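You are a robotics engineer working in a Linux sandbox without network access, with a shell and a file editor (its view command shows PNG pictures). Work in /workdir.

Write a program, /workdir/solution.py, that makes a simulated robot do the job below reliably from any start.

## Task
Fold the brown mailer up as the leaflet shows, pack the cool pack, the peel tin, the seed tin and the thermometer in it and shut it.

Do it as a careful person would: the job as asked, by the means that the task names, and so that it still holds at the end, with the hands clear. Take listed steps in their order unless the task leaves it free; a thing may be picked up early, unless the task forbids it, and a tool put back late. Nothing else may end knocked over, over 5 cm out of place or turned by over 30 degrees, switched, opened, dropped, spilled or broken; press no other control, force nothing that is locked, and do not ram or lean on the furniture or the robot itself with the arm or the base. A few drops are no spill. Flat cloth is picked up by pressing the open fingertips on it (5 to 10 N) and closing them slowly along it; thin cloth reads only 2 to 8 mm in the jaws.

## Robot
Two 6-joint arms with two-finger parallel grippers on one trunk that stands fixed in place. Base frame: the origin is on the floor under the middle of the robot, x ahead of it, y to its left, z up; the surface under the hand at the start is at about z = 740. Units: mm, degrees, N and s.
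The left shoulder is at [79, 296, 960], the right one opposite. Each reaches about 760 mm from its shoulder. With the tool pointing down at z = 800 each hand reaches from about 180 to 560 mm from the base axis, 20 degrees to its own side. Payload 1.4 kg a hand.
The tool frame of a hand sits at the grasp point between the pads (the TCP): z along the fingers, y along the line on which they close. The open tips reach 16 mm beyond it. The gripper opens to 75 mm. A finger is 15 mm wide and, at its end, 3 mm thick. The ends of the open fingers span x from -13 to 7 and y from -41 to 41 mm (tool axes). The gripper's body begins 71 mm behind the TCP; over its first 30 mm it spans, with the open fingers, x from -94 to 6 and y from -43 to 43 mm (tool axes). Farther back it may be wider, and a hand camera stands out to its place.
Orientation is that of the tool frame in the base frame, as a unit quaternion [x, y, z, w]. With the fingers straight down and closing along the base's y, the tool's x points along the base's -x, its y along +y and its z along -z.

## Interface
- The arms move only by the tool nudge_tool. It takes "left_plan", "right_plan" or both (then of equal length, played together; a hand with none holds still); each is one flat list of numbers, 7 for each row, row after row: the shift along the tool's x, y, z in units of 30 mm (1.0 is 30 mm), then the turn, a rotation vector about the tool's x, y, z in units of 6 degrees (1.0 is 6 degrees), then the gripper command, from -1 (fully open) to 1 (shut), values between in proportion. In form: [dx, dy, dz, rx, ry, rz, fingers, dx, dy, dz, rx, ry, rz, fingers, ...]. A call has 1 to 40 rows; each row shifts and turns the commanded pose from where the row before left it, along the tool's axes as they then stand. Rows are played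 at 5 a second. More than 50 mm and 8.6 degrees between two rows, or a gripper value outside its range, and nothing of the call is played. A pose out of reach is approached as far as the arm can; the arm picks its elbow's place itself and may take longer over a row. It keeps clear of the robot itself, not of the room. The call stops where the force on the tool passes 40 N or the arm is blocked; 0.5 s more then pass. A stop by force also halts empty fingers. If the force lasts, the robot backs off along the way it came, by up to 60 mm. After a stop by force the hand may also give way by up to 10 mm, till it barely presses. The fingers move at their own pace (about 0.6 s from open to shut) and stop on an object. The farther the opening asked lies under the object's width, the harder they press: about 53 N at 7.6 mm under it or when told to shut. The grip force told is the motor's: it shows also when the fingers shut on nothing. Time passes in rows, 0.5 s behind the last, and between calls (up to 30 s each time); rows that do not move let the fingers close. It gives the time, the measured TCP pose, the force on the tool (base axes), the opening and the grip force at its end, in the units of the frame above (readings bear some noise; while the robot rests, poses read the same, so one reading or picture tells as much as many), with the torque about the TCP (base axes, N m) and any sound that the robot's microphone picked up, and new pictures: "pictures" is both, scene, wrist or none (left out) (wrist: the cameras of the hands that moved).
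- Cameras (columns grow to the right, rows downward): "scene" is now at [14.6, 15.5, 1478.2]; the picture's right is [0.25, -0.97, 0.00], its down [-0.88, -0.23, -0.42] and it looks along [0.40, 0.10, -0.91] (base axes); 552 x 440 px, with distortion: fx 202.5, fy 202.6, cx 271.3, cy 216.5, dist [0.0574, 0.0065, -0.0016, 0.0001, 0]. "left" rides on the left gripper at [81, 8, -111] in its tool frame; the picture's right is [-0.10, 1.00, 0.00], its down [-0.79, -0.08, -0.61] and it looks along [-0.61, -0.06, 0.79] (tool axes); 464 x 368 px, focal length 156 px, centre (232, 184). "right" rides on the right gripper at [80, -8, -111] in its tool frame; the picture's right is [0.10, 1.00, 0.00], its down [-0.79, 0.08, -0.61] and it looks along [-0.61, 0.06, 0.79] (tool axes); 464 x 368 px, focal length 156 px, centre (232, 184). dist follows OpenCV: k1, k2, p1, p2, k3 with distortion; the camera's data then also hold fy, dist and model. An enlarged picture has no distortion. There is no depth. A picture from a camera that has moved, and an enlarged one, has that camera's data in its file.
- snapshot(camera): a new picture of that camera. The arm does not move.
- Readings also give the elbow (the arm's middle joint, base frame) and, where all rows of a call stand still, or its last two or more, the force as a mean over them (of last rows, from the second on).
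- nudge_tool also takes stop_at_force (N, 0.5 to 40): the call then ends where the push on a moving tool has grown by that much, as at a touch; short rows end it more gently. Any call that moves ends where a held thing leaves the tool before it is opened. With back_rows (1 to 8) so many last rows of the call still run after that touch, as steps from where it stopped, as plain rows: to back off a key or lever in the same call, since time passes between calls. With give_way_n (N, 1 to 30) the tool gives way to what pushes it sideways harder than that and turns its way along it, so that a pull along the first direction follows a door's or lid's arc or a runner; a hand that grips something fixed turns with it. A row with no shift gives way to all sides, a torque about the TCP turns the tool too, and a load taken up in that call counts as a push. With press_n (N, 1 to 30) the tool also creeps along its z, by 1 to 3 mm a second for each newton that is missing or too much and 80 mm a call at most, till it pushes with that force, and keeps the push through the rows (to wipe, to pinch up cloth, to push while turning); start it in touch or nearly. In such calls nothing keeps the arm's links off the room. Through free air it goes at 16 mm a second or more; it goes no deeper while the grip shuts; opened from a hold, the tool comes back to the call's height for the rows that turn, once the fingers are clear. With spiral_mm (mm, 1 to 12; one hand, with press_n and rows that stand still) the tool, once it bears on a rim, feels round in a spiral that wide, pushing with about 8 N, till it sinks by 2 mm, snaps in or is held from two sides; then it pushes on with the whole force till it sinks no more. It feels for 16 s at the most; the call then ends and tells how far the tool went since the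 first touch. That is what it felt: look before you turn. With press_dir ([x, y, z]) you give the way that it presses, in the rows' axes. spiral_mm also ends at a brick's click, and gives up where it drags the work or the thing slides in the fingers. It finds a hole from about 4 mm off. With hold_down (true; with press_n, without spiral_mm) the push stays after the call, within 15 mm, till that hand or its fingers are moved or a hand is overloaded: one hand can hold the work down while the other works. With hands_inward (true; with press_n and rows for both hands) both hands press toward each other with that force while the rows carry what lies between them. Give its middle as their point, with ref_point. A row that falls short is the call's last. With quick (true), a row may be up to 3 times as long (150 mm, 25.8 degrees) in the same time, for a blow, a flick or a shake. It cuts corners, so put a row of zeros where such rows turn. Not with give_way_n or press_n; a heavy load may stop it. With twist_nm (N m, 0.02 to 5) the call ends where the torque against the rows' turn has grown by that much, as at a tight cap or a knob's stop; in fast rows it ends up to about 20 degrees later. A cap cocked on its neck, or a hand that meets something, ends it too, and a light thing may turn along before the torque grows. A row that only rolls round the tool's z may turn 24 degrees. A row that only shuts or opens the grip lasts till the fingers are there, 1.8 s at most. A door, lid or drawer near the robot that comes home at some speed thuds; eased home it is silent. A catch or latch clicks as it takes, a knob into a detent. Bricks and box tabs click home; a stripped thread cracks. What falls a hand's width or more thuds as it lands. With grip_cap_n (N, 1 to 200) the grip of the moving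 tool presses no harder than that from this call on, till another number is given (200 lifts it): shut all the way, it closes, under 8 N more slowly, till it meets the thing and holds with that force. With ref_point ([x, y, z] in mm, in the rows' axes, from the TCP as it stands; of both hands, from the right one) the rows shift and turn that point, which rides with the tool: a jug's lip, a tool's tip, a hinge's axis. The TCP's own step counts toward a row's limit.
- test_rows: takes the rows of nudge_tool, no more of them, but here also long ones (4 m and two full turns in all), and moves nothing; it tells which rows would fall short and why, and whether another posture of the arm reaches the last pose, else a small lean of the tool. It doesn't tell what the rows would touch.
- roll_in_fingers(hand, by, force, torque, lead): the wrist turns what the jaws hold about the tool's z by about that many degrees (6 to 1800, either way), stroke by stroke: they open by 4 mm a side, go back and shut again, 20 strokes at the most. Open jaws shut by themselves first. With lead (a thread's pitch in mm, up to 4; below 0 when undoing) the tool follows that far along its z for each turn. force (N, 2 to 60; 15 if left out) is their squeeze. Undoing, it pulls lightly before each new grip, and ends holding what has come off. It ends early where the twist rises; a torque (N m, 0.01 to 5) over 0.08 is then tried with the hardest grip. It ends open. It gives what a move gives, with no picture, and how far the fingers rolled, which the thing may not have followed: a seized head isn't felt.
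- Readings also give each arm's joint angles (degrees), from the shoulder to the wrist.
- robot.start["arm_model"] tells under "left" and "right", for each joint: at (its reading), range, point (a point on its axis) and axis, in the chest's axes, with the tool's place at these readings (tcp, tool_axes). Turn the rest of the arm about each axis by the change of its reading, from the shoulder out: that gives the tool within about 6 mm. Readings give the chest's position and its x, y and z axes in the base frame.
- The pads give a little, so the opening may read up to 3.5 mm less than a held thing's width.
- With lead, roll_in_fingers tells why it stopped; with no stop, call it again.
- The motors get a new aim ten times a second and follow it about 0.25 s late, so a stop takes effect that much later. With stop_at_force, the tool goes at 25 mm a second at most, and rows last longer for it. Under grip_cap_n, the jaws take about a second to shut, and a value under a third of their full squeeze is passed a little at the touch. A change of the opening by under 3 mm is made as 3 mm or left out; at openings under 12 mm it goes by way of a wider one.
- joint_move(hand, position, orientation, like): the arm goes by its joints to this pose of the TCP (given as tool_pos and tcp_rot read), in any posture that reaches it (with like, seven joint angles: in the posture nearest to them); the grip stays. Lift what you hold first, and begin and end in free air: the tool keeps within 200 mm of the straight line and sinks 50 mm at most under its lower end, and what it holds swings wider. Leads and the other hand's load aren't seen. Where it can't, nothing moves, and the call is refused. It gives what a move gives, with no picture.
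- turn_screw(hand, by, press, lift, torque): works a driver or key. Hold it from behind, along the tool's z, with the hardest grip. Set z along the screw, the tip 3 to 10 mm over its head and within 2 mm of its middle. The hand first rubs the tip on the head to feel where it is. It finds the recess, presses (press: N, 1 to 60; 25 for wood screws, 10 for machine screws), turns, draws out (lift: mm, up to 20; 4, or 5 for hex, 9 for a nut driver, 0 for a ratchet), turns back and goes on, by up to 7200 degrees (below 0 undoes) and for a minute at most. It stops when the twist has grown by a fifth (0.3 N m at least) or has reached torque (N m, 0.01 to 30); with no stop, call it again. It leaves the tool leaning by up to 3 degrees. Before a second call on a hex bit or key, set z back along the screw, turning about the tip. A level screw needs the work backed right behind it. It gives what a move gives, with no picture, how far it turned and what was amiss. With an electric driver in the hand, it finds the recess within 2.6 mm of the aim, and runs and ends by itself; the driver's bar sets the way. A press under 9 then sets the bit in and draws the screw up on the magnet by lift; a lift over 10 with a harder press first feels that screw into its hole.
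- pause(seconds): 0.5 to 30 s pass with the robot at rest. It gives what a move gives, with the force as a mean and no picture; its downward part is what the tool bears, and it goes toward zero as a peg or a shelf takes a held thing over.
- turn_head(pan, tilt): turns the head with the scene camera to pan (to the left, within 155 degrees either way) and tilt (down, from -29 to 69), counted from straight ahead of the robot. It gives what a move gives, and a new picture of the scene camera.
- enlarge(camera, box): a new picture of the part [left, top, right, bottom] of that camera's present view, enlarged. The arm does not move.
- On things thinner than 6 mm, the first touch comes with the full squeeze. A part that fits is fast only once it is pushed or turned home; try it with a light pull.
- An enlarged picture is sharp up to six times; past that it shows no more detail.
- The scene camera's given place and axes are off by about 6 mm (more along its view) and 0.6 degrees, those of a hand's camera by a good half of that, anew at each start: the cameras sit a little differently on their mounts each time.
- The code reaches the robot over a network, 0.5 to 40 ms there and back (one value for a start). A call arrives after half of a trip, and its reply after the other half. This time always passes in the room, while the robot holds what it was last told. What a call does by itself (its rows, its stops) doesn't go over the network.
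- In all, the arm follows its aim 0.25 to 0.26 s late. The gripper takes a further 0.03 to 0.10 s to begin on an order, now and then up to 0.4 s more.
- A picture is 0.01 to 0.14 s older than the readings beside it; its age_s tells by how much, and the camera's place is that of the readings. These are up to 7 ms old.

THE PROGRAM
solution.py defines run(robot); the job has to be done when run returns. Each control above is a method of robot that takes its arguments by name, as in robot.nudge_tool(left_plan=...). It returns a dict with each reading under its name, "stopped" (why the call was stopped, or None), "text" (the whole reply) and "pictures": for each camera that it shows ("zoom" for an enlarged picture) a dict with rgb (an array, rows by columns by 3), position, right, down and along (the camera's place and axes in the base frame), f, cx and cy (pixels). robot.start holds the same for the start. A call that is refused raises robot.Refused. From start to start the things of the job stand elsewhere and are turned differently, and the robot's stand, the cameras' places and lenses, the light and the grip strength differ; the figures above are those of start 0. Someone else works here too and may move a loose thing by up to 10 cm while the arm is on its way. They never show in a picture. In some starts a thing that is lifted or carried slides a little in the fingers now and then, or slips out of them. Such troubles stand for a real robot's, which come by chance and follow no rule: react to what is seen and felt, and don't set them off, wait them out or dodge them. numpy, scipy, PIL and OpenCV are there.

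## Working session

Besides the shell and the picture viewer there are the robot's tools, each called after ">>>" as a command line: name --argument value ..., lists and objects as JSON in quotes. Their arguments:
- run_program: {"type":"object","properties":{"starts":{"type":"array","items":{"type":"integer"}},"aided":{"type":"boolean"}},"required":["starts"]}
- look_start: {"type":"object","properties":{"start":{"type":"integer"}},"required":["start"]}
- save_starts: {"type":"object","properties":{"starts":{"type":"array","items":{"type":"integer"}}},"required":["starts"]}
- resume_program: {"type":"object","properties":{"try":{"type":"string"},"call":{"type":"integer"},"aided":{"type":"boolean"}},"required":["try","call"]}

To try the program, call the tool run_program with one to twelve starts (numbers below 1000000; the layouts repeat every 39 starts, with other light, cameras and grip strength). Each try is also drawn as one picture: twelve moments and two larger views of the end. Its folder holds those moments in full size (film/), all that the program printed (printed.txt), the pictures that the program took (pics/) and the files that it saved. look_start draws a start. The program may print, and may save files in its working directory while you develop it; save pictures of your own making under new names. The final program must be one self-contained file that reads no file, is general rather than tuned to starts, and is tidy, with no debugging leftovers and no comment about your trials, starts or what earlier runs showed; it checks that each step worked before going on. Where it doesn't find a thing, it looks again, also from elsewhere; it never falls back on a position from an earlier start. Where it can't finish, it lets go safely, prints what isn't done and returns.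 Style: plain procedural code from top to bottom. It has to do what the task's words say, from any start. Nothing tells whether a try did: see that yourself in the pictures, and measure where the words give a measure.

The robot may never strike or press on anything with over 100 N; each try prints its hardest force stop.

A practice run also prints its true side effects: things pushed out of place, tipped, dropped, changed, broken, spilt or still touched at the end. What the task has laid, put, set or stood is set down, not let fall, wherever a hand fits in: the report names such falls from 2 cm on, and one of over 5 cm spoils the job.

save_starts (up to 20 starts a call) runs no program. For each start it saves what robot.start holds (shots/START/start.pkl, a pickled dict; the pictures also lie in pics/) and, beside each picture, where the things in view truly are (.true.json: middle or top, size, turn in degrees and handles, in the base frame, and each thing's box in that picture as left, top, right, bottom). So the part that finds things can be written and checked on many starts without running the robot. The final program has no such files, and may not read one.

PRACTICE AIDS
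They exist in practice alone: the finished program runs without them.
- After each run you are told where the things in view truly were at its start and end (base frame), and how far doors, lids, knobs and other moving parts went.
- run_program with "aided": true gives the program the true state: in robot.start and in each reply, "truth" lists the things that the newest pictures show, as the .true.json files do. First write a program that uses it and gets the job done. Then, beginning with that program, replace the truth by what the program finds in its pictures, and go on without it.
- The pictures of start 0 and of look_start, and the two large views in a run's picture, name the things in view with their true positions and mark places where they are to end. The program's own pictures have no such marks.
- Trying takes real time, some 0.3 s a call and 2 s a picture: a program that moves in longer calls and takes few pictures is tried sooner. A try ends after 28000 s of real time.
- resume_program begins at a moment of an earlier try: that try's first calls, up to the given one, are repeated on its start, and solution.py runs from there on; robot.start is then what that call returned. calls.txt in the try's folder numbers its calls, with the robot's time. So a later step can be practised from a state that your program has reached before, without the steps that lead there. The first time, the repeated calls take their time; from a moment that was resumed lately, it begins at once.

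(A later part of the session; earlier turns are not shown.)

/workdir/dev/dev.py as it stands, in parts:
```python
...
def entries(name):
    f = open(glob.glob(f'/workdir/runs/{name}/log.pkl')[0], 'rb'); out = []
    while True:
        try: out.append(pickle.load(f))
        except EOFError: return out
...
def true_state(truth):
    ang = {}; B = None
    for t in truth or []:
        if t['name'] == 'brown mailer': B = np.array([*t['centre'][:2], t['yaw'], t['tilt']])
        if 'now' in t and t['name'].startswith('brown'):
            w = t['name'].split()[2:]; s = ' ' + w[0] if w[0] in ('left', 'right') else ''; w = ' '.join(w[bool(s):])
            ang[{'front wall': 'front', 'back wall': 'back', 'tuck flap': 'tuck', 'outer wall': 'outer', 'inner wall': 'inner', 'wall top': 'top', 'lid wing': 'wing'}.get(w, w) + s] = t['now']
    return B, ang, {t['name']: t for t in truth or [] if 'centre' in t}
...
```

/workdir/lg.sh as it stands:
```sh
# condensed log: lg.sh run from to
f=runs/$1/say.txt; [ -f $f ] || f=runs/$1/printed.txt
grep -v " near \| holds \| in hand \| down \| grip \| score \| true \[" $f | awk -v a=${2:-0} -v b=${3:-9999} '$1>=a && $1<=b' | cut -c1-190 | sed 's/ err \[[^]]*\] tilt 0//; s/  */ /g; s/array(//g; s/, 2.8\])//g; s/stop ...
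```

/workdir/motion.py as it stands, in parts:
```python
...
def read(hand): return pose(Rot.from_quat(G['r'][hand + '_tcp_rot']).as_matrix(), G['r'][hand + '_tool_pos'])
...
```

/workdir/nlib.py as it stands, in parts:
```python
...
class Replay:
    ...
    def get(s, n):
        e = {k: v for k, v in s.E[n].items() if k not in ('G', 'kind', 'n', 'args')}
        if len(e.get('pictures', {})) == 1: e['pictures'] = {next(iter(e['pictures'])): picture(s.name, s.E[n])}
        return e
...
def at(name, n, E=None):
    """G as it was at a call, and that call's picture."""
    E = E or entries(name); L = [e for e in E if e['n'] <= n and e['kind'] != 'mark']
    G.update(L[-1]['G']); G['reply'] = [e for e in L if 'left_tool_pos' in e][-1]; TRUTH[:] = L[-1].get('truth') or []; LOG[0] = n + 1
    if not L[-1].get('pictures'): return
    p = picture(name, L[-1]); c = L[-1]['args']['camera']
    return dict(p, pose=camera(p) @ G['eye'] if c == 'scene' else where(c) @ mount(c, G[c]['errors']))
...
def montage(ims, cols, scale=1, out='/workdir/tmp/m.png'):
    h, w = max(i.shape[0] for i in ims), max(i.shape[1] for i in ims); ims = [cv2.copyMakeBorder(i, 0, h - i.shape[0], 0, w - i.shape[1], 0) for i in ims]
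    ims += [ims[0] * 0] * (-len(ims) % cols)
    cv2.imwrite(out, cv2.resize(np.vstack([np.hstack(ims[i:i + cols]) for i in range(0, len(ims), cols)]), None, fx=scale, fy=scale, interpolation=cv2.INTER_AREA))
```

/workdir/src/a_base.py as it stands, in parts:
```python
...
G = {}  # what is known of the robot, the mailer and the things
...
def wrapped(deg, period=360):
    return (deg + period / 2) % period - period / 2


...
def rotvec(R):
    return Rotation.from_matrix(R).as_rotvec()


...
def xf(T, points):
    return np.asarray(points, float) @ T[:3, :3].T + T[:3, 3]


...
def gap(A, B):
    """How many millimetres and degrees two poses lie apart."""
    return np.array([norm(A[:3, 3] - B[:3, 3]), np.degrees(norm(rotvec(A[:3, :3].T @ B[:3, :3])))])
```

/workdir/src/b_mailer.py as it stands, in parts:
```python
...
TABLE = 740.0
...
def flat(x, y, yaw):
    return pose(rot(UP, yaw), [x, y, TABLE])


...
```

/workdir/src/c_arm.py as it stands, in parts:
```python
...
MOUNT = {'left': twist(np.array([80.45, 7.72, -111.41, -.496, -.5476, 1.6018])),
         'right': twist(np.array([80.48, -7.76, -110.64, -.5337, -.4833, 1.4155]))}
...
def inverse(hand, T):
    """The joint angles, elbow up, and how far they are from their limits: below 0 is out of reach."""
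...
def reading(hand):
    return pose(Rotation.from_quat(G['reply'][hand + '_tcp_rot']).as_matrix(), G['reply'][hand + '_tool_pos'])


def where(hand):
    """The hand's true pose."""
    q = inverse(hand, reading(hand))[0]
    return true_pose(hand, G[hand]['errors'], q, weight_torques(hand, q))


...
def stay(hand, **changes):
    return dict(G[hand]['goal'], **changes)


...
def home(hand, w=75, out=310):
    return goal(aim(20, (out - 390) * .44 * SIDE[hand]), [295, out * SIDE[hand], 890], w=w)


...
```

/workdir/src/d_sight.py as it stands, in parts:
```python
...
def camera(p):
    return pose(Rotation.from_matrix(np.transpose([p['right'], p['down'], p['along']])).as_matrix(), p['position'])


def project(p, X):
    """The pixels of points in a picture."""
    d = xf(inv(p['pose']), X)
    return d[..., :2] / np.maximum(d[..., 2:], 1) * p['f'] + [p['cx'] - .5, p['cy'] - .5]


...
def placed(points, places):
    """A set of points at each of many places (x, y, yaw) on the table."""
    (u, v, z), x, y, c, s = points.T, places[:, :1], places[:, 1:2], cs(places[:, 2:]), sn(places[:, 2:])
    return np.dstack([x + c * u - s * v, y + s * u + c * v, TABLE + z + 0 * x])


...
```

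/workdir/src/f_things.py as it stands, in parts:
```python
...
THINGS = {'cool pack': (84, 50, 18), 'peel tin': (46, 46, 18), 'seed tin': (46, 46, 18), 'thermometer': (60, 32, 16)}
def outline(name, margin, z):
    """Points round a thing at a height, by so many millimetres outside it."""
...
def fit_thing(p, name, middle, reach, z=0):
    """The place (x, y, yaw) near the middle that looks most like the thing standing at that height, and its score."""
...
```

```bash
cd /workdir && cat > tmp/tr.py <<'EOF'
exec(open('/workdir/nlib.py').read())
name=sys.argv[1]; a,b=int(sys.argv[2]),int(sys.argv[3]); h=sys.argv[4]
for e in entries(name):
    if a<=e['n']<=b and e['kind']!='mark' and 'left_tool_pos' in e:
        G.update(e['G']); G['reply']=e; g=stay(h)
        print(e['n'],e['kind'][:6],len(e.get('args',{}).get(h+'_plan',[]))//7,'goal',g['T'][:3,3],'where',where(h)[:3,3]-g['T'][:3,3],'sent',G[h]['sent'][:3,3],'read-sent',reading(h)[:3,3]-G[h]['sent'][:3,3],'%.1f'%gap(reading(h),G[h]['sent'])[1],'F',np.array(e[h+'_contact_force']),'w',e[h+'_grip_width'],'adrift',G[h]['adrift'], 'q',inverse(h,reading(h))[0].round(), (e['stopped'] or '')[:30])
EOF
python3 tmp/tr.py 109_start49 400 419 left; echo; python3 tmp/tr.py 109_start16 290 303 left; echo; python3 tmp/tr.py 109_start40 328 347 left
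```

```text
400 nudge_ 3 goal [374.3  83.9 840. ] where [-1.5  5.2  0.3] sent [382.5  76.3 845.1] read-sent [-0.5  3.7 -0.5] 3.7 F [-2.   2.1 -2. ] w 0.0 adrift False q [ 35.  22. 111.  27.  99.  32.] 
401 nudge_ 8 goal [374.3  83.9 817. ] where [-7.1  5.3 -2.9] sent [371.3  82.9 806.8] read-sent [ 5.1 -2.9 11.2] 4.9 F [-1.7  2.1 27. ] w 0.0 adrift False q [ 35.  25. 113.  22.  99.  32.] 
402 nudge_ 1 goal [374.3  83.9 818.9] where [-5.3  3.9 -3.1] sent [370.2  83.7 809.6] read-sent [ 8.  -5.1 10.1] 5.4 F [-4.1  3.3 25. ] w 0.0 adrift False q [ 35.  25. 113.  22.  99.  32.] 
403 nudge_ 3 goal [374.3  83.9 865. ] where [-0.1  5.2 -1.1] sent [382.5  76.3 871.5] read-sent [ 0.8  3.8 -3. ] 3.8 F [ 0.  -1.2 -2.5] w 0.0 adrift False q [ 35.  19. 108.  31.  99.  32.] 
404 nudge_ 8 goal [290.5 313.2 905. ] where [  0.1   6.  -13.3] sent [299.3 312.5 909.1] read-sent [  2.4   8.  -14.1] 3.6 F [3.4 0.  0.7] w 0.0 adrift False q [ -9. -11. 134.  41.  74. -41.] 
405 nudge_ 0 goal [290.5 313.2 905. ] where [ -0.3   5.4 -13.5] sent [299.3 312.5 909.1] read-sent [  2.    7.4 -14.3] 3.0 F [5.  0.3 0.6] w 0.0 adrift False q [ -9. -11. 134.  41.  73. -43.] 
406 nudge_ 8 goal [290.5 313.2 905. ] where [ -0.4   5.1 -13.5] sent [299.3 312.5 909.1] read-sent [  1.9   7.1 -14.3] 3.0 F [2.9 0.1 0.5] w 0.0 adrift False q [ -9. -11. 134.  41.  73. -43.] 
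409 nudge_ 13 goal [605.5 446.3 834.3] where [  1.8   3.5 -22.4] sent [617.7 449.1 841.9] read-sent [  0.7   0.9 -21.4] 3.5 F [-11.6  -2.5   0.1] w 74.9 adrift False q [-14.  59.  56.  36. 101.  23.] 
411 nudge_ 6 goal [598.5 450.7 759.3] where [ -4.7  -1.8 -10.3] sent [609.9 453.6 765.1] read-sent [-4.4 -4.2 -8.2] 3.4 F [-5.5 -7.4 28.4] w 74.9 adrift False q [-13.  63.  62.  27. 102.  24.] 
412 nudge_ 6 goal [598.5 450.7 759.3] where [ -7.2   3.3 -11. ] sent [609.9 453.6 765.1] read-sent [-6.9  0.9 -9. ] 3.3 F [-12.7  -4.7  27.4] w 49.5 adrift False q [-14.  63.  62.  28. 104.  23.] 
413 nudge_ 16 goal [391.9  29.  846.8] where [-3.1  3.4  1.3] sent [398.1  19.8 850.9] read-sent [-1.6  1.8  3.5] 4.0 F [-4.4  4.2 -0.9] w 49.5 adrift False q [ 43.  25. 106.  22. 107.  38.] 
414 pause 0 goal [391.9  29.  846.8] where [-4.1  3.7  1.6] sent [398.1  19.8 850.9] read-sent [-2.6  2.1  3.8] 3.7 F [-3.1  2.5 -1.2] w 49.5 adrift False q [ 43.  25. 106.  22. 108.  38.] 
416 nudge_ 10 goal [372.9  29.2 760.6] where [ 6.   7.2 57.7] sent [380.9  17.9 763.9] read-sent [ 5.4  7.3 60.4] 2.4 F [ 1.7 -3.8  6.8] w 49.5 adrift False q [ 45.  27. 112.  14. 113.  38.] stopped in row 8 (left hand): 
417 nudge_ 15 goal [598.5 450.7 794.8] where [ -6.7   2.  -12. ] sent [607.3 450.2 800.1] read-sent [-4.1  2.9 -9.2] 1.2 F [-9.1 -1.9  0.6] w 49.5 adrift True q [-13.  59.  63.  30. 104.  23.] 
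418 nudge_ 5 goal [598.5 450.7 757.8] where [-2.3  3.6 -5.4] sent [610.4 450.9 763.2] read-sent [-2.5  3.8 -2.4] 0.9 F [-2.3 -0.5  8.6] w 49.5 adrift True q [-13.  61.  65.  23. 104.  23.] 
419 nudge_ 3 goal [598.5 450.7 759.3] where [-0.5  3.1 -6.3] sent [609.8 450.7 765.5] read-sent [-0.1  3.5 -4. ] 0.8 F [6.3 0.2 5.6] w 59.3 adrift True q [-13.  61.  65.  23. 104.  23.] 

290 nudge_ 2 goal [376.3  89.5 840. ] where [6.8 0.6 0.6] sent [385.3  85.4 845.9] read-sent [ 7.2 -1.4 -1.3] 2.1 F [-0.1  0.7 -3.7] w 29.4 adrift False q [ 35.  23. 109.  28. 104.  34.] 
291 nudge_ 3 goal [376.3  87.5 840. ] where [1.1 3.1 0.1] sent [384.9  83.1 844.8] read-sent [ 1.9  1.4 -0.9] 1.2 F [ 0.6  0.3 -0.8] w 0.0 adrift False q [ 36.  23. 109.  29. 104.  34.] 
292 nudge_ 8 goal [376.3  87.5 817. ] where [-2.8  3.9 -2.5] sent [374.1  89.4 806.8] read-sent [ 8.9 -4.1 11.3] 2.9 F [-1.5  2.  25.1] w 0.0 adrift False q [ 36.  26. 111.  25. 104.  34.] 
293 nudge_ 3 goal [376.3  87.5 865. ] where [ 3.   2.2 -0.1] sent [384.9  83.1 871. ] read-sent [ 3.6  0.6 -2.2] 1.5 F [ 0.4 -1.1 -3.3] w 0.0 adrift False q [ 36.  21. 106.  34. 104.  34.] 
294 nudge_ 8 goal [290.5 313.2 905. ] where [ 1.7  4.3 -4.2] sent [295.1 314.5 906.3] read-sent [ 4.   5.6 -4.5] 2.7 F [3.6 0.1 0. ] w 0.0 adrift False q [ -6. -13. 133.  42.  80. -36.] 
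295 nudge_ 0 goal [290.5 313.2 905. ] where [ 1.2  3.2 -4.6] sent [295.1 314.5 906.3] read-sent [ 3.5  4.6 -5. ] 0.9 F [ 5.3 -0.5  0.6] w 0.0 adrift False q [ -6. -13. 134.  42.  79. -39.] 
296 nudge_ 8 goal [290.5 313.2 905. ] where [ 1.2  3.1 -4.6] sent [295.1 314.5 906.3] read-sent [ 3.4  4.5 -5. ] 0.9 F [ 3.1  0.7 -0.1] w 0.0 adrift False q [ -6. -13. 134.  43.  79. -39.] 
299 nudge_ 19 goal [249.7 394.2 834.8] where [ 1.7  0.  -7.7] sent [256.7 401.6 836.8] read-sent [ 1.4 -2.1 -7.2] 2.1 F [-0.4 -0.8  2. ] w 74.2 adrift False q [-18.  -8. 149.  25. 114.  59.] 
301 nudge_ 6 goal [245.5 397.1 759.8] where [-6.4 -2.9 -2.7] sent [251.4 404.1 761.5] read-sent [-6.  -4.4 -2.4] 2.9 F [0.5 0.6 2.8] w 74.2 adrift False q [-19.   8. 157.   2. 114.  58.] stopped in row 6 (left hand): 
302 nudge_ 1 goal [239.2 394.2 757.2] where [0.1 0.6 2.1] sent [244.7 401.3 758.3] read-sent [ 0.8 -1.   2.9] 0.4 F [-0.3 -0.1  2.4] w 74.2 adrift True q [-20.   7. 157.   3. 114.  59.] 
303 nudge_ 6 goal [236.3 370.9 904.7] where [ 3.7 -0.3  1.1] sent [241.9 376.8 908.7] read-sent [ 5.2 -1.2 -0.3] 1.4 F [ 1.6  0.9 -2.5] w 74.2 adrift True q [-12. -21. 138.  52. 115.  66.] 

328 nudge_ 3 goal [373.4  86.7 840. ] where [-0.8  3.2 -0.9] sent [374.8  82.6 843.6] read-sent [-0.1  1.5 -1.9] 1.0 F [-0.2  0.1 -1.4] w 0.0 adrift False q [ 36.  22. 110.  29. 101.  31.] 
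329 nudge_ 8 goal [373.4  86.7 817. ] where [-2.9  3.5 -3.2] sent [363.5  89.2 805.8] read-sent [ 9.  -4.8 10.4] 2.6 F [-3.1  2.3 26.8] w 0.0 adrift False q [ 36.  26. 112.  25. 101.  31.] 
330 nudge_ 1 goal [373.4  86.7 818.8] where [-2.5  3.7 -3.5] sent [362.5  90.  808.5] read-sent [10.5 -5.4  9.1] 3.2 F [-0.3  0.6 21.8] w 0.0 adrift False q [ 36.  25. 112.  25. 101.  31.] 
331 nudge_ 3 goal [373.4  86.7 865. ] where [ 2.3  1.6 -0.4] sent [374.9  82.5 869.9] read-sent [ 2.8  0.  -2.5] 1.0 F [ 0.3 -1.  -2.9] w 0.0 adrift False q [ 36.  20. 107.  34. 101.  31.] 
332 nudge_ 8 goal [290.5 313.2 905. ] where [-0.4  1.  -1.3] sent [292.6 310.6 907.6] read-sent [ 2.   2.3 -1.6] 2.6 F [ 2.5 -0.3  0.9] w 0.0 adrift False q [ -6. -14. 134.  44.  77. -39.] 
333 nudge_ 0 goal [290.5 313.2 905. ] where [-0.8  0.1 -1.8] sent [292.6 310.6 907.6] read-sent [ 1.6  1.4 -2.1] 0.9 F [ 2.8 -0.6  0.6] w 0.0 adrift False q [ -6. -15. 134.  44.  76. -41.] 
334 nudge_ 8 goal [290.5 313.2 905. ] where [-1.  -0.1 -1.8] sent [292.6 310.6 907.6] read-sent [ 1.4  1.2 -2.1] 0.9 F [3.3 0.8 0. ] w 0.0 adrift False q [ -6. -15. 134.  44.  76. -41.] 
337 nudge_ 11 goal [290.8 476.5 905. ] where [ 0.4  2.4 -6.8] sent [294.9 480.8 907.5] read-sent [-0.5 -0.7 -6.6] 2.0 F [-3.2 -3.3 -0.5] w 0.0 adrift False q [-37.  -1. 124.  36.  90.  -0.] 
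340 nudge_ 9 goal [414.7 403.5 834.8] where [-0.7 -0.3 -5.4] sent [422.3 401.1 837.2] read-sent [-3.6  1.1 -4.9] 1.4 F [-6.1 -1.5  1.2] w 75.0 adrift False q [-17.  18. 120.  17.  82. -18.] 
342 nudge_ 6 goal [405.2 406.2 759.8] where [-5.1 -2.5 -3.3] sent [410.1 404.8 760.6] read-sent [-5.7 -2.  -2. ] 2.0 F [-4.7 -2.4 15.7] w 74.6 adrift False q [-18.  28. 127.   2.  81. -19.] 
343 nudge_ 6 goal [405.2 406.2 759.8] where [-3.1  3.1 -4.3] sent [410.1 404.8 760.6] read-sent [-3.6  3.6 -2.8] 1.5 F [-4.5 -1.2  9.6] w 49.6 adrift False q [-18.  28. 127.   0.  83. -20.] 
344 nudge_ 13 goal [391.9  31.8 847.3] where [-0.9 -0.5  0.7] sent [391.7  27.  848.6] read-sent [ 0.5 -2.2  2.6] 1.6 F [-4.5  3.6 -0.4] w 49.6 adrift False q [ 42.  29.  99.  31. 106.  37.] 
345 pause 0 goal [391.9  31.8 847.3] where [-3.1  0.8 -0. ] sent [391.7  27.  848.6] read-sent [-1.7 -0.9  1.8] 1.2 F [-2.5  3.3 -0.4] w 49.6 adrift False q [ 42.  29.  99.  32. 106.  37.] 
347 nudge_ 10 goal [374.4  32.  761.1] where [-1.5  0.6  0.9] sent [376.3  25.5 761.8] read-sent [-2.3  0.7  2.8] 1.1 F [ 0.  -0.5  1.5] w 49.6 adrift False q [ 44.  37. 109.  14. 107.  39.] 
```

```bash
cd /workdir && cat > tmp/hm.py <<'EOF'
exec(open('/workdir/nlib.py').read())
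name=sys.argv[1]; h=sys.argv[2]
for e in entries(name):
    if e['kind']=='mark' or 'left_tool_pos' not in e: continue
    G.update(e['G']); G['reply']=e; g=stay(h); ar=e.get('args',{})
    mine = h+'_plan' in ar or ar.get('hand')==h
    if e['stopped'] or 'out of reach' in e['text'] or 'press_n' in ar: print(e['n'],'   ----',(e['stopped'] or '')[:50], 'short'*('out of reach' in e['text']), 'press'*('press_n' in ar))
    elif mine and gap(g['T'],home(h)['T'])[0]<3:
        print(e['n'],e['kind'][:6],'read-sent',reading(h)[:3,3]-G[h]['sent'][:3,3],np.degrees(rotvec(reading(h)[:3,:3]@G[h]['sent'][:3,:3].T)), G[h]['adrift'])
EOF
python3 tmp/hm.py 109_start49 left
```

```text
Traceback (most recent call last):
  File "/workdir/tmp/hm.py", line 5, in <module>
    G.update(e['G']); G['reply']=e; g=stay(h); ar=e.get('args',{})
                                      ~~~~^^^
  File "/workdir/src/c_arm.py", line 140, in stay
    return dict(G[hand]['goal'], **changes)
                ~^^^^^^
KeyError: 'left'
```

```bash
cd /workdir && sed -i "s/if e\['kind'\]=='mark' or/if e['kind'] in ('mark','start') or/" tmp/hm.py && python3 tmp/hm.py 109_start49 left
```

```text
17 nudge_ read-sent [ 5.  -1.2  1.1] [-0.8 -0.7  0.9] False
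31 nudge_ read-sent [-3.  -0.2 -1. ] [-0.6  0.7  0.4] False
50 nudge_ read-sent [-2.   1.1  0.8] [0.1 0.9 0.9] False
66 nudge_ read-sent [2.4 2.1 1.2] [ 0.3 -0.2  1.4] False
83 nudge_ read-sent [2.4 1.7 1.9] [ 0.1 -0.2  1.3] False
91    ----   press
93 nudge_ read-sent [-10.7  -8.4 -26. ] [-5.3  4.8  2.2] True
94 joint_ read-sent [ 2.8 -2.5 -0.8] [-1.  -0.5  0.4] True
99    ----   press
101 nudge_ read-sent [ -8.3  -6.3 -27.9] [-4.6  4.5  1.7] True
102 joint_ read-sent [ 2.7 -2.8 -0.9] [-1.  -0.5 -0. ] True
107    ----   press
109 nudge_ read-sent [-12.    0.6  -4. ] [-0.2  5.6  2.1] True
110 joint_ read-sent [-4.1 -0.5 -0.5] [0.1 1.2 0.4] True
115    ----   press
117 nudge_ read-sent [-14.    7.1  18.2] [3.5 8.1 1.3] True
118 joint_ read-sent [-7.   1.2 -1.2] [0.5 2.2 0.4] True
133 nudge_ read-sent [ 3.4 -2.8  0.6] [-0.5 -0.5  1.3] False
149 nudge_ read-sent [-2.1 -2.   0.3] [-0.1  0.6 -0.5] False
163 nudge_ read-sent [-1.3 -2.3 -0.1] [-0.1  0.4 -0.4] False
176 nudge_ read-sent [-5.3  1.7 -0.5] [0.4 1.8 2.3] False
199 nudge_ read-sent [-3.5 -5.1  0. ] [-1.4  1.   0.7] False
213 nudge_ read-sent [-4.9  0.6  0.1] [0.2 1.1 0.3] False
222 nudge_ read-sent [-1.6 -0.3 -0.9] [ 0.5  0.6 -0.5] False
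237 nudge_ read-sent [0.7 2.7 1.4] [ 0.2 -0.2  2.2] False
250 nudge_ read-sent [-0.6 -0.4  0.2] [-1.  -0.6  0.7] False
252 nudge_ read-sent [-1.7  0.7  0. ] [-0.5 -0.2  0.2] False
264 nudge_ read-sent [-1.7  1.   0.2] [-0.4 -0.3  0.2] False
278 nudge_ read-sent [-1.8  1.   0.1] [-0.4 -0.3  0.2] False
311 nudge_ read-sent [-1.6  1.3  0.2] [ 0.3 -0.2  2.4] False
325 nudge_ read-sent [1.2 4.3 0.1] [ 0.9 -0.3  2.6] False
341    ---- stopped in row 7 (left hand): the held thing left   
345    ----  short 
347    ----  short 
351    ----  short 
356 nudge_ read-sent [-8.   2.8 -5. ] [0.6 3.7 1.9] True
357 joint_ read-sent [-2.1  1.8 -0.4] [0.3 0.9 0.2] True
367    ---- stopped in row 8 (left hand): the held thing left   
368    ---- stopped in row 5 (left hand): the held thing left   
372    ----  short 
374    ----  short 
378    ----  short 
383 nudge_ read-sent [-7.4  1.5 -4.1] [0.4 2.8 2. ] True
384 joint_ read-sent [-1.8  0.6 -0.2] [0.3 0.5 0.4] True
404 nudge_ read-sent [  2.4   8.  -14.1] [-2.6  1.   2.2] False
406 nudge_ read-sent [  1.9   7.1 -14.3] [-2.9  0.5  0.1] False
416    ---- stopped in row 8 (left hand): the force on the too  
423 nudge_ read-sent [-6.9  2.1 -1.6] [-0.   2.6  1.2] True
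424 joint_ read-sent [-2.5  0.6 -0.5] [0.1 0.8 0.3] True
438 nudge_ read-sent [ 2.6  0.1 -0.7] [ 0.7 -0.2  2. ] False
455 nudge_ read-sent [2.8 1.7 0.5] [0.4 0.3 1.7] False
472 nudge_ read-sent [ 2.8  1.9 -0.9] [ 0.3 -0.3  1.2] False
486 nudge_ read-sent [ 1.6  1.5 -1.6] [ 0.3 -0.3  0.6] False
504 nudge_ read-sent [ 5.2 -0.2 -0.8] [-0.7 -0.7 -1.3] False
521 nudge_ read-sent [-1.5 -2.7 -1.9] [-0.8  0.7 -1.9] False
531 nudge_ read-sent [ 6.1  0.4 -1.1] [-0.5 -0.7 -1.3] False
535 nudge_ read-sent [-5.2 -3.2 -2.2] [-1.7  2.2  1. ] False
544    ---- stopped in row 6 (right hand): the held thing left  
555 nudge_ read-sent [-2.3 -3.5  1.8] [-1.5  1.3  1.3] True
556 joint_ read-sent [-2.4 -1.1 -0.5] [-0.5  0.8  0.2] True
560 nudge_ read-sent [-6.3 -4.  -3.1] [-1.4  2.2  0.9] False
```

```bash
cd /workdir && python3 tmp/tr.py 109_start49 384 400 left | cut -c1-170; cat > tmp/tx.py <<'EOF'
exec(open('/workdir/nlib.py').read())
import collections, re
C=collections.Counter(); ex={}
for d in glob.glob('/workdir/runs/109_start*'):
    for e in entries(d.split('/')[-1]):
        if e['kind'] in('mark','start'): continue
        for l in e.get('text','').split('\n'):
            k=re.sub(r'[-\d.]+','#',l)[:70]
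            C[k]+=1; ex.setdefault(k,(d[-7:],e['n'],l[:200]))
for k,v in C.most_common():
    if v<400 and 'truth' not in k: print(v,ex[k])
EOF
python3 tmp/tx.py | head -40
```

```text
384 joint_ 0 goal [290.5 313.2 905. ] where [ 0.3 -0.2  0.7] sent [303.9 312.9 909.9] read-sent [-1.8  0.6 -0.2] 0.7 F [3.8 0.4 0.7] w 45.2 adrift True q [ -5. -14. 133. 
385 joint_ 0 goal [290.5 313.2 905. ] where [ 0.3 -0.1  0.4] sent [303.9 312.9 909.9] read-sent [-1.8  0.7 -0.5] 0.8 F [ 3.4 -0.6  1. ] w 45.2 adrift False q [ -5. -14. 1
387 nudge_ 0 goal [290.5 313.2 905. ] where [ 0.2 -0.2  0. ] sent [303.9 312.9 909.9] read-sent [-1.9  0.6 -0.9] 0.8 F [1.7 0.  0.7] w 45.2 adrift False q [ -5. -14. 133.
388 nudge_ 0 goal [290.5 313.2 905. ] where [ 0.2 -0.2  0. ] sent [303.9 312.9 909.9] read-sent [-1.9  0.6 -0.9] 0.8 F [1.8 0.  0.7] w 45.2 adrift False q [ -5. -14. 133.
389 nudge_ 0 goal [290.5 313.2 905. ] where [ 0.2 -0.2  0. ] sent [303.9 312.9 909.9] read-sent [-1.9  0.6 -0.9] 0.7 F [ 1.3 -0.2  0.5] w 45.2 adrift False q [ -5. -14. 1
390 nudge_ 10 goal [361.2 153.6 824. ] where [-3.6  1.6 -4.1] sent [368.  149.3 825.3] read-sent [-2.1  3.4 -4.5] 1.8 F [-0.3  1.8  3.3] w 70.2 adrift False q [  1.  25. 
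391 nudge_ 10 goal [374.3  83.4 818.6] where [ 0.7 -0.8  1.2] sent [382.6  74.6 825.8] read-sent [ 1.1  2.4 -1.8] 0.6 F [ 0.7  3.5 -2.5] w 60.5 adrift False q [ 17.  25. 
392 nudge_ 13 goal [374.2  74.1 785.9] where [-3.2  3.2 -2.9] sent [379.2  68.8 785.5] read-sent [ 0.9 -1.1  1.2] 0.6 F [-3.4  3.8  1. ] w 32.8 adrift False q [ 36.  30. 
393 nudge_ 4 goal [374.3  80.4 785.4] where [-4.5  3.7 -3. ] sent [382.5  73.  789.2] read-sent [-3.6  1.7 -3.3] 2.9 F [ 4.4 -4.6 -1. ] w 19.1 adrift False q [ 36.  30. 1
394 nudge_ 8 goal [374.3  85.5 791. ] where [-2.7  2.7 -1.9] sent [382.1  78.9 795.7] read-sent [-1.2 -0.  -2.8] 3.1 F [ 3.4 -3.7 -2.5] w 15.2 adrift False q [ 35.  28. 1
395 nudge_ 3 goal [374.3  85.5 791. ] where [-3.1  2.6 -2.2] sent [382.1  78.9 795.7] read-sent [-1.6 -0.1 -3.1] 3.0 F [ 5.1 -4.7 -0.6] w 9.0 adrift False q [ 35.  28. 11
396 nudge_ 4 goal [374.3  85.5 791. ] where [-2.9  2.8 -2. ] sent [382.1  78.9 795.7] read-sent [-1.4  0.1 -2.9] 3.0 F [ 2.5 -3.4  0.8] w 9.4 adrift False q [ 35.  28. 11
397 nudge_ 17 goal [374.3  85.5 776. ] where [-3.7  2.7 -8. ] sent [366.6  88.8 762.9] read-sent [13.3 -9.9  8.7] 6.1 F [-0.4 -1.9 18.2] w 9.8 adrift False q [ 35.  31. 1
398 nudge_ 6 goal [374.3  85.9 782. ] where [-3.2  1.9 -2. ] sent [382.5  78.9 787. ] read-sent [-2.1 -0.3 -3.3] 3.6 F [ 0.3 -0.9 -3.7] w 30.4 adrift False q [ 35.  30. 1
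399 nudge_ 2 goal [374.3  85.9 840. ] where [3.  2.5 0.6] sent [382.9  78.6 846.2] read-sent [ 3.6  0.7 -1.1] 4.1 F [-0.5 -0.3 -2.4] w 30.4 adrift False q [ 34.  22. 111.
400 nudge_ 3 goal [374.3  83.9 840. ] where [-1.5  5.2  0.3] sent [382.5  76.3 845.1] read-sent [-0.5  3.7 -0.5] 3.7 F [-2.   2.1 -2. ] w 0.0 adrift False q [ 35.  22. 11
347 ('start23', 8, 'taken')
25 ('start23', 283, 'stopped in row 8 (right hand): the held thing left the tool; the commanded pose is now the measured one')
18 ('start40', 285, 'heard: click, click')
13 ('start20', 61, 'stopped in row 9 (left hand): the held thing left the tool; the commanded pose is now the measured one')
8 ('start23', 288, 'left hand out of reach, approached as far as the arm can: row 1 (row 1: the arm would meet the other arm; short by 11.0 mm and 2.0 degrees)')
6 ('start23', 287, 'right hand out of reach, approached as far as the arm can: row 8 (row 8: the arm would meet the other arm; short by 4.0 mm and 0.0 degrees)')
5 ('start20', 195, 'stopped in row 16 (left hand): the force on the tool passed its limit at 40 N (the readings are from after the stop); the commanded pose is now the measured one')
1 ('start19', 109, 'stopped in row 20 (right hand): the force on the tool passed its limit at 40 N (the readings are from after the stop); the commanded pose is now the measured one')
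```

```bash
cd /workdir && cat > tmp/pk.py <<'EOF'
exec(open('/workdir/nlib.py').read())
ims=[]
for d in sorted(glob.glob('/workdir/runs/%s_start*' % sys.argv[1])):
    name=d.split('/')[-1]; E=entries(name)
    M=[e for e in E if e['kind']=='mark']
    for a,b in zip(M,M[1:]):
        if a['tag'].startswith('packing'):
            thing=a['tag'][12:]; p=at(name,b['n'],E); G.update(b['G']); T=true_state(TRUTH); pl=G['things'][thing]
            if p is None or thing not in T[2]: continue
            Bt=flat(*T[0][:3]); t=T[2][thing]
            est=xf(inv(G['B']),[*pl[:2],TABLE])[:2]; tr=xf(inv(Bt),t['centre'])
            print(name[-7:],thing,'est',est,'true',tr,'err',est-tr[:2],'yaw %.0f'%wrapped(pl[2]-t['yaw'],180),t['tilt'])
            if thing==sys.argv[2]:
                im=p['rgb'][...,::-1].copy()
                for z in (0,THINGS[thing][2]): cv2.polylines(im,[np.int32(project(p,placed(outline(thing,0,pl[3]+z),pl[None,:3])[0])*16)],True,(0,255,0),1,cv2.LINE_AA,4)
                h,w=im.shape[:2]; ims.append(im[h//4:h*3//4,w//4:w*3//4])
montage(ims[:6],3,1.5)
EOF
python3 tmp/pk.py 109 'cool pack'
```

```text
start15 cool pack est [-32.3   7.7] true [-32.  13.  12.] err [-0.3 -5.3] yaw -1 0
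start15 peel tin est [29.5  3.3] true [31.  2. 12.] err [-1.5  1.3] yaw -15 0
start15 seed tin est [28.  -1.1] true [28. -2. 30.] err [-0.   0.9] yaw -14 0
start15 thermometer est [-37.7   8.5] true [-36.   7.  29.] err [-1.7  1.5] yaw 1 0
start16 cool pack est [-30.1   4.7] true [-28.   9.  12.] err [-2.1 -4.3] yaw 0 0
start16 peel tin est [30.5  4.2] true [32.  4. 12.] err [-1.5  0.2] yaw -76 0
start16 seed tin est [28.4  2.7] true [29.  3. 30.] err [-0.6 -0.3] yaw -15 0
start16 thermometer est [-20.8   6.6] true [-19.6   4.4  29. ] err [-1.2  2.2] yaw 0 0
start17 cool pack est [-32.9   3.7] true [-32.   3.  12.] err [-0.9  0.7] yaw 1 0
start17 peel tin est [27.2  2.6] true [28.9  2.  12. ] err [-1.7  0.5] yaw -81 0
start17 seed tin est [35.8  1.8] true [35.   0.8 30. ] err [0.7 1. ] yaw 87 0
start17 thermometer est [-29.3   1.9] true [-28.1  -1.   29. ] err [-1.2  2.9] yaw -1 0
start18 cool pack est [-33.9  11.8] true [-34.  11.  12.] err [0.1 0.8] yaw 2 0
start18 peel tin est [32.4  4. ] true [30.   2.5 12. ] err [2.5 1.5] yaw 60 0
start18 seed tin est [30.7 -0.2] true [30.  -0.5 30. ] err [0.7 0.3] yaw -10 0
start18 thermometer est [-39.8  11.4] true [-39.2  10.3  29. ] err [-0.6  1. ] yaw 0 0
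start24 cool pack est [-37.8   2.5] true [-38.2   2.   12. ] err [0.3 0.5] yaw -1 0
start24 peel tin est [32.   6.1] true [30.7  6.6 12. ] err [ 1.3 -0.5] yaw -6 0
start24 seed tin est [31.6  4.1] true [30.8  4.6 30. ] err [ 0.8 -0.5] yaw -68 0
start24 thermometer est [-25.1   5. ] true [-26.9   2.9  29. ] err [1.7 2.1] yaw -0 0
start40 cool pack est [-29.8   6.5] true [-29.2  10.5  12. ] err [-0.6 -4. ] yaw -0 0
start40 peel tin est [27.2  6.6] true [27.7  4.9 12. ] err [-0.5  1.6] yaw -32 0
start40 seed tin est [29.6  4.5] true [28.8  4.  30. ] err [0.8 0.4] yaw -11 0
start40 thermometer est [-28.9   0. ] true [-30.   -1.5  29. ] err [1.1 1.6] yaw -0 0
start49 cool pack est [-37.4   9.7] true [-37.3  13.4  12. ] err [-0.1 -3.6] yaw 1 0
start49 peel tin est [31.7  4.8] true [31.8  4.8 12. ] err [-0.1 -0.1] yaw 72 0
start49 seed tin est [29.1  3.3] true [29.8  4.3 30. ] err [-0.7 -1.1] yaw -26 0
start49 thermometer est [-39.8  12.8] true [-39.   11.9  29. ] err [-0.7  0.9] yaw -1 0
start52 cool pack est [-31.4   6.6] true [-31.9   5.6  12. ] err [0.5 1. ] yaw -1 0
```

View /workdir/tmp/m.png

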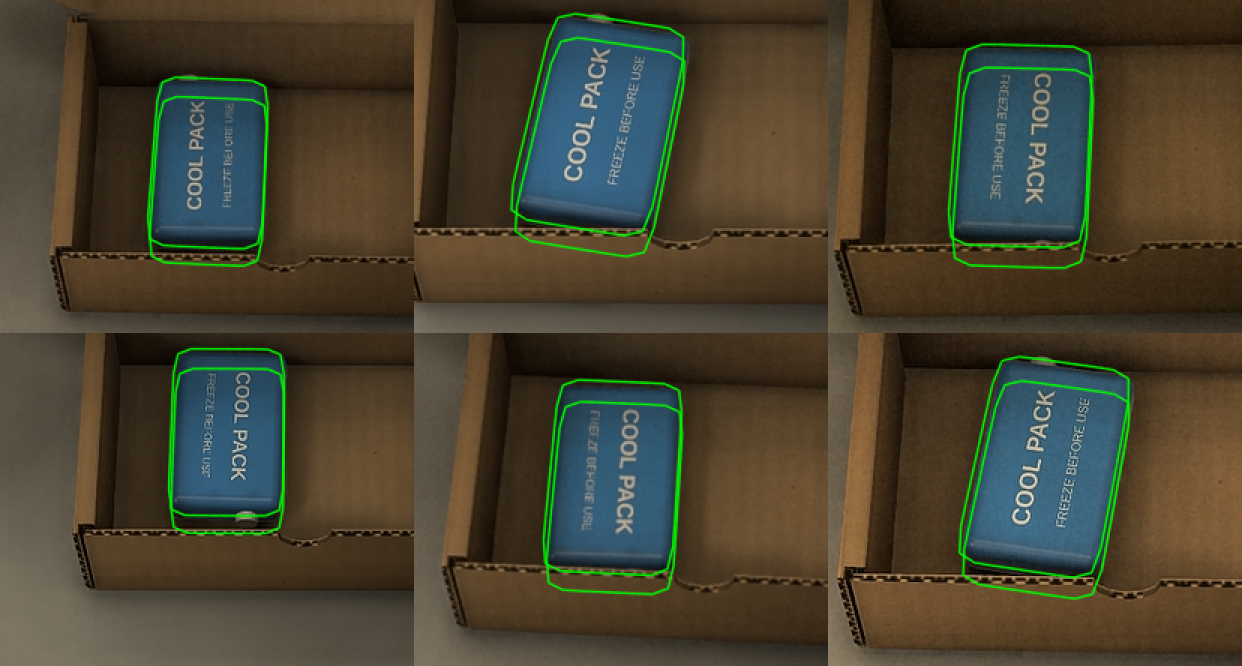

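```bash
cd /workdir && awk '$1>=369 && $1<=390' runs/109_start52/say.txt | cut -c1-150 | sed 's/  */ /g; s/np.float64//g'; python3 tmp/tr.py 109_start52 370 381 left | cut -c1-220; sh lg.sh 109_start16 380 450; cat > tmp/v.py <<'EOF'
exec(open('/workdir/nlib.py').read())
ims=[]
for n in (372,381):
    p=at('109_start52',n); pl=G['things']['peel tin']; seen,score=fit_thing(p,'peel tin',pl[:2],60,0); print(seen,score)
    im=p['rgb'][...,::-1].copy()
    for P,c in ((pl[:3],(0,255,0)),(seen,(0,0,255))): cv2.polylines(im,[np.int32(project(p,placed(outline('peel tin',0,18),P[None])[0])*16)],True,c,1,cv2.LINE_AA,4)
    ims.append(im)
montage(ims,2,1.5)
EOF
python3 tmp/v.py
```

```text
369 cool pack [397. 25. -3. 3.] true [390.0, 28.0, 752.0] 178.0 0
369 MARK packing the peel tin t=763
370 peel tin [699. 356. 0. 0.] true [692.0, 362.0, 749.0] -152.0 0
370 grip peel tin ('left', 0, 0, 40, 74)
372 near [-20.1 3.5 0. ] 1.42
374 holds l [-366.7 297.1 10.4] miss [-5. 3.8 -2.1] F [-0.2 -2.5 2.3] w 0.0 ff 29.7
374 FAILED packing the peel tin a bad grip
378 look [391. -7. -89.] err [ 6.2 -2.9 -0. ] tilt 0 front:90 back:90 lid:-27 tuck:13 feR:82/90 beR:82 oR:90/90 tR:74/92 iR:102/87 feL:84/90 beL:84 o
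379 peel tin [712. 358. 0. 0.] true [707.0, 364.0, 749.0] 177.0 0
379 AGAIN packing the peel tin
379 grip peel tin ('left', 0, 0, 40, 74)
379 TILTED left 2
381 near [-55.6 3.5 0. ] 0.82
381 FAILED packing the peel tin the thing is no longer there
385 look [391. -7. -89.] err [ 6.2 -2.9 -0. ] tilt 0 front:90 back:90 lid:-27 tuck:13 feR:82/90 beR:82 oR:90/90 tR:74/92 iR:102/87 feL:84/90 beL:84 o
386 peel tin [713. 358. 0. 0.] true [707.0, 364.0, 749.0] 177.0 0
386 AGAIN packing the peel tin
386 grip peel tin ('left', 0, 0, 40, 74)
386 TILTED left 2
388 near [-52.9 2.5 0. ] 0.87
388 FAILED packing the peel tin the thing is no longer there
371 nudge_ 13 goal [691.3 356.1 833.1] where [-0.2  3.4  1.8] sent [689.9 358.3 824.6] read-sent [-1.8  0.8  3.2] 0.9 F [-2.3 -0.4  3.1] w 74.0 adrift False q [-6. 70. 36. 37. 85. -6.] 
373 nudge_ 6 goal [671.2 359.6 758.1] where [-2.7  2.7 -2.2] sent [668.6 360.6 748.2] read-sent [-3.2  1.1  0.7] 1.3 F [-12.9  -0.9   7.2] w 73.8 adrift False q [-7. 69. 55. 20. 85. -6.] 
374 nudge_ 6 goal [671.2 359.6 758.1] where [ 3.6  5.  -2.2] sent [668.6 360.6 748.2] read-sent [3.4 3.4 0.4] 0.8 F [-2.5  0.2  2.3] w 0.0 adrift False q [-7. 69. 55. 18. 85. -6.] 
375 nudge_ 1 goal [671.2 359.6 758.1] where [ 3.6  5.  -2.2] sent [668.6 360.6 748.2] read-sent [3.4 3.4 0.4] 0.8 F [-3.7  0.1  2.8] w 0.0 adrift False q [-7. 69. 55. 18. 85. -6.] 
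376 nudge_ 6 goal [632.6 359.6 902.3] where [2.1 2.1 0.5] sent [628.7 359.1 897.9] read-sent [ 3.5  1.9 -2.4] 1.6 F [ 0.9 -0.3 -2.2] w 0.0 adrift False q [-7. 46. 65. 30. 84. -7.] 
377 nudge_ 9 goal [290.5 313.2 905. ] where [1.3 3.2 2.1] sent [284.1 308.7 903. ] read-sent [3.4 5.2 1.6] 1.2 F [ 3.5 -2.2  0.6] w 0.0 adrift False q [ -7. -12. 131.  48.  76. -41.] 
380 nudge_ 14 goal [705.  358.2 832.9] where [ -6.3  -1.8 -14.2] sent [700.8 357.9 822.3] read-sent [ -5.4  -1.9 -10.7] 2.1 F [ 9.7  1.8 -1.8] w 74.5 adrift False q [-6. 77. 24. 42. 85. -5.] 
381 look [400. 16. -83.] front:90 back:89 lid:-26 tuck:21 feR:83/90 beR:82 oR:90/90 tR:85/84 iR:93/95 feL:83/90 beL:84/90 oL:89/90 tL:84/91 
382 MARK folding the right wing t=772
385 top l [-19.3 107.3 170. ] miss [-1.3 -0.8 -3.2] F [1. 3.3 2.6] w 2.2 ff 57.0
389 look [400. 17. -83.] lid:13/11
399 look [400. 17. -83.] tuck:25 wR:95/96
399 MARK folding the left wing t=813
402 top r [ 15.8 46. 180.9] miss [-2.2 -0.5 -2.3] F [ 4. -5.5 0. ] w 1.9 ff 56.6
406 look [398. 16. -83.] lid:9/8
416 COVER 0.83
416 look [400. 13. -84.] lid:-25 tuck:11 wL:89/94
416 MARK folding the tuck flap t=858
416 TILTED right 26
417 TILTED right 16
418 TILTED right 16
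419 top r [ 16.1 107.5 168.9] miss [-1.9 -1.7 -4.5] F [-1.7 10.6 1.5] w 0.0 ff 42.9
419 FAILED folding the tuck flap the tuck flap is not in the fingers
422 TILTED right 6
422 TILTED right 6
425 COVER 0.84
425 look [400. 13. -85.] lid:-21
425 AGAIN folding the tuck flap
425 TILTED right 32
426 TILTED right 20
427 TILTED right 20
428 top r [ 18.5 99.6 170.5] miss [ 0.5 -4.8 -5.3] F [-2.4 9.9 0.5] w 0.0 ff 38.6
428 FAILED folding the tuck flap the tuck flap is not in the fingers
431 TILTED right 6
431 TILTED right 6
434 COVER 0.84
434 look [398. 12. -85.] lid:-22
434 AGAIN folding the tuck flap
434 TILTED right 34
435 TILTED right 22
436 TILTED right 22
437 top r [ 18.1 104.6 174.3] miss [ 0.1 -2.8 -0.3] F [ 0.4 -10.6 -1. ] w 0.0 ff 43.8
437 FAILED folding the tuck flap the tuck flap is not in the fingers
440 TILTED right 8
440 TILTED right 8
443 COVER 0.84
443 look [396. 12. -86.] lid:-24
443 AGAIN folding the tuck flap
443 TILTED right 34
444 TILTED right 24
445 TILTED right 24
446 top r [ 17. 108.9 166.8] miss [-1. -1.3 -6.5] F [-2.1 11.2 0.6] w 0.0 ff 42.3
446 FAILED folding the tuck flap the tuck flap is not in the fingers
449 TILTED right 6
449 TILTED right 6
[678.5 359.6   0. ] 1.4169489763767076
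[656.9 361.7   0. ] 0.8230858751399517
```

View /workdir/tmp/m.png

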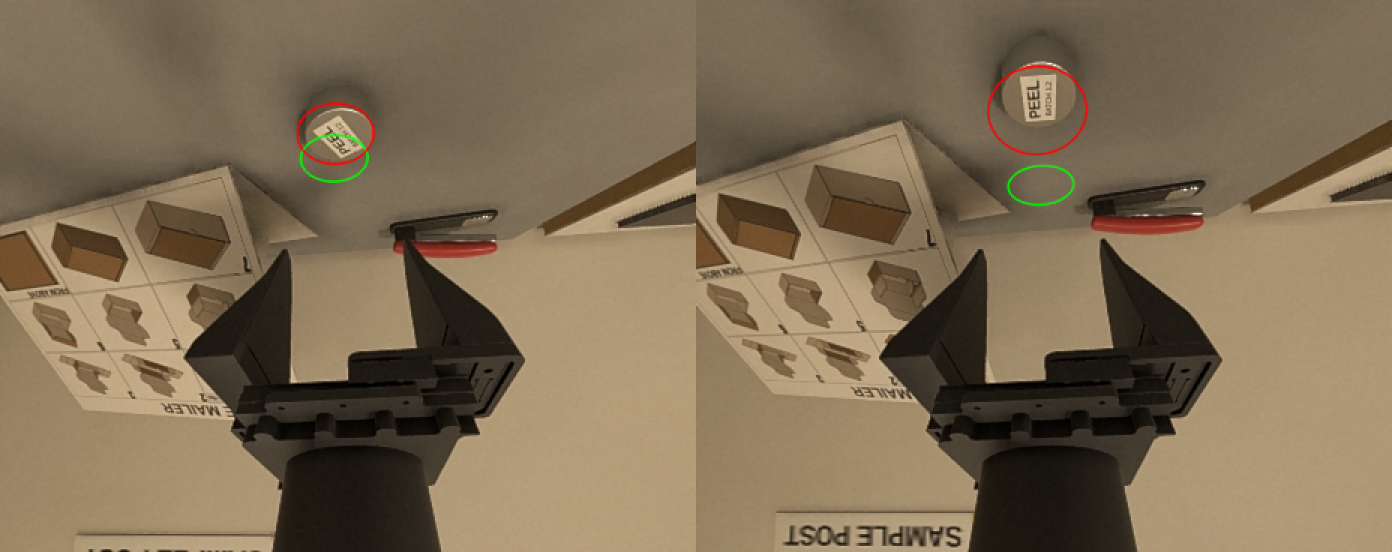

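```bash
cd /workdir && cat > tmp/v.py <<'EOF'
exec(open('/workdir/nlib.py').read())
E=entries('109_start52')
for n in (372,381,388):
    p=at('109_start52',n,E); print(p['pose'][:3,3], p['position'], (reading('left')@MOUNT['left'])[:3,3], gap(p['pose'],camera(p)), p.get('age_s'), G['reply']['left_joint angles'], G['reply']['left_elbow'], inverse('left',reading('left')))
print(G['left']['errors'])
for n in (382,383):
    p=at('109_start52',n,E); print(reading('left')[:3,3], G['reply']['left_joint angles'])
EOF
python3 tmp/v.py
```

```text
[556.6 368.9 870.3] [557.8 370.3 866.4] [556.5 370.2 866.7] [4.3 2.9] 0.049 [-6.3, 69.7, 0.0, 35.5, 37.4, 85.0, -5.8] [326.1, 328.9, 1052.1] (array([-6.3, 69.6, 35.7, 37.3, 85. , -5.8]), np.float64(4.704191816618277))
[564.6 366.  855.6] [565.5 367.5 852.4] [564.3 367.3 852.1] [3.6 2.9] 0.044 [-6.0, 77.2, 0.0, 23.9, 42.2, 85.0, -5.4] [336.0, 329.3, 1018.1] (array([-6. , 77.2, 23.8, 42.2, 85. , -5.4]), np.float64(0.9915506878049882))
[565.  365.1 857.9] [566.5 366.8 854.4] [564.8 366.4 854.3] [4.1 2.7] 0.035 [-5.8, 76.8, 0.0, 24.2, 42.1, 85.3, -5.5] [336.0, 328.1, 1020.0] (array([-5.8, 76.9, 24. , 42.1, 85.3, -5.4]), np.float64(1.036439144024996))
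[ 0.2 -0.3  0.2 -3.3  1.2  1.1  1.9  1.8 -1.7 -0.1 -0.1  0.1  0.  -0.  -0.1 -0.1 -1.7 -0.  -6.5 -0.7  1.6]
[699.4 356.2 816.9] [-5.9, 76.8, 0.0, 24.1, 41.2, 85.0, -5.3]
[670.1 357.3 902.7] [-6.3, 54.6, 0.0, 49.4, 34.7, 84.9, -5.3]
```

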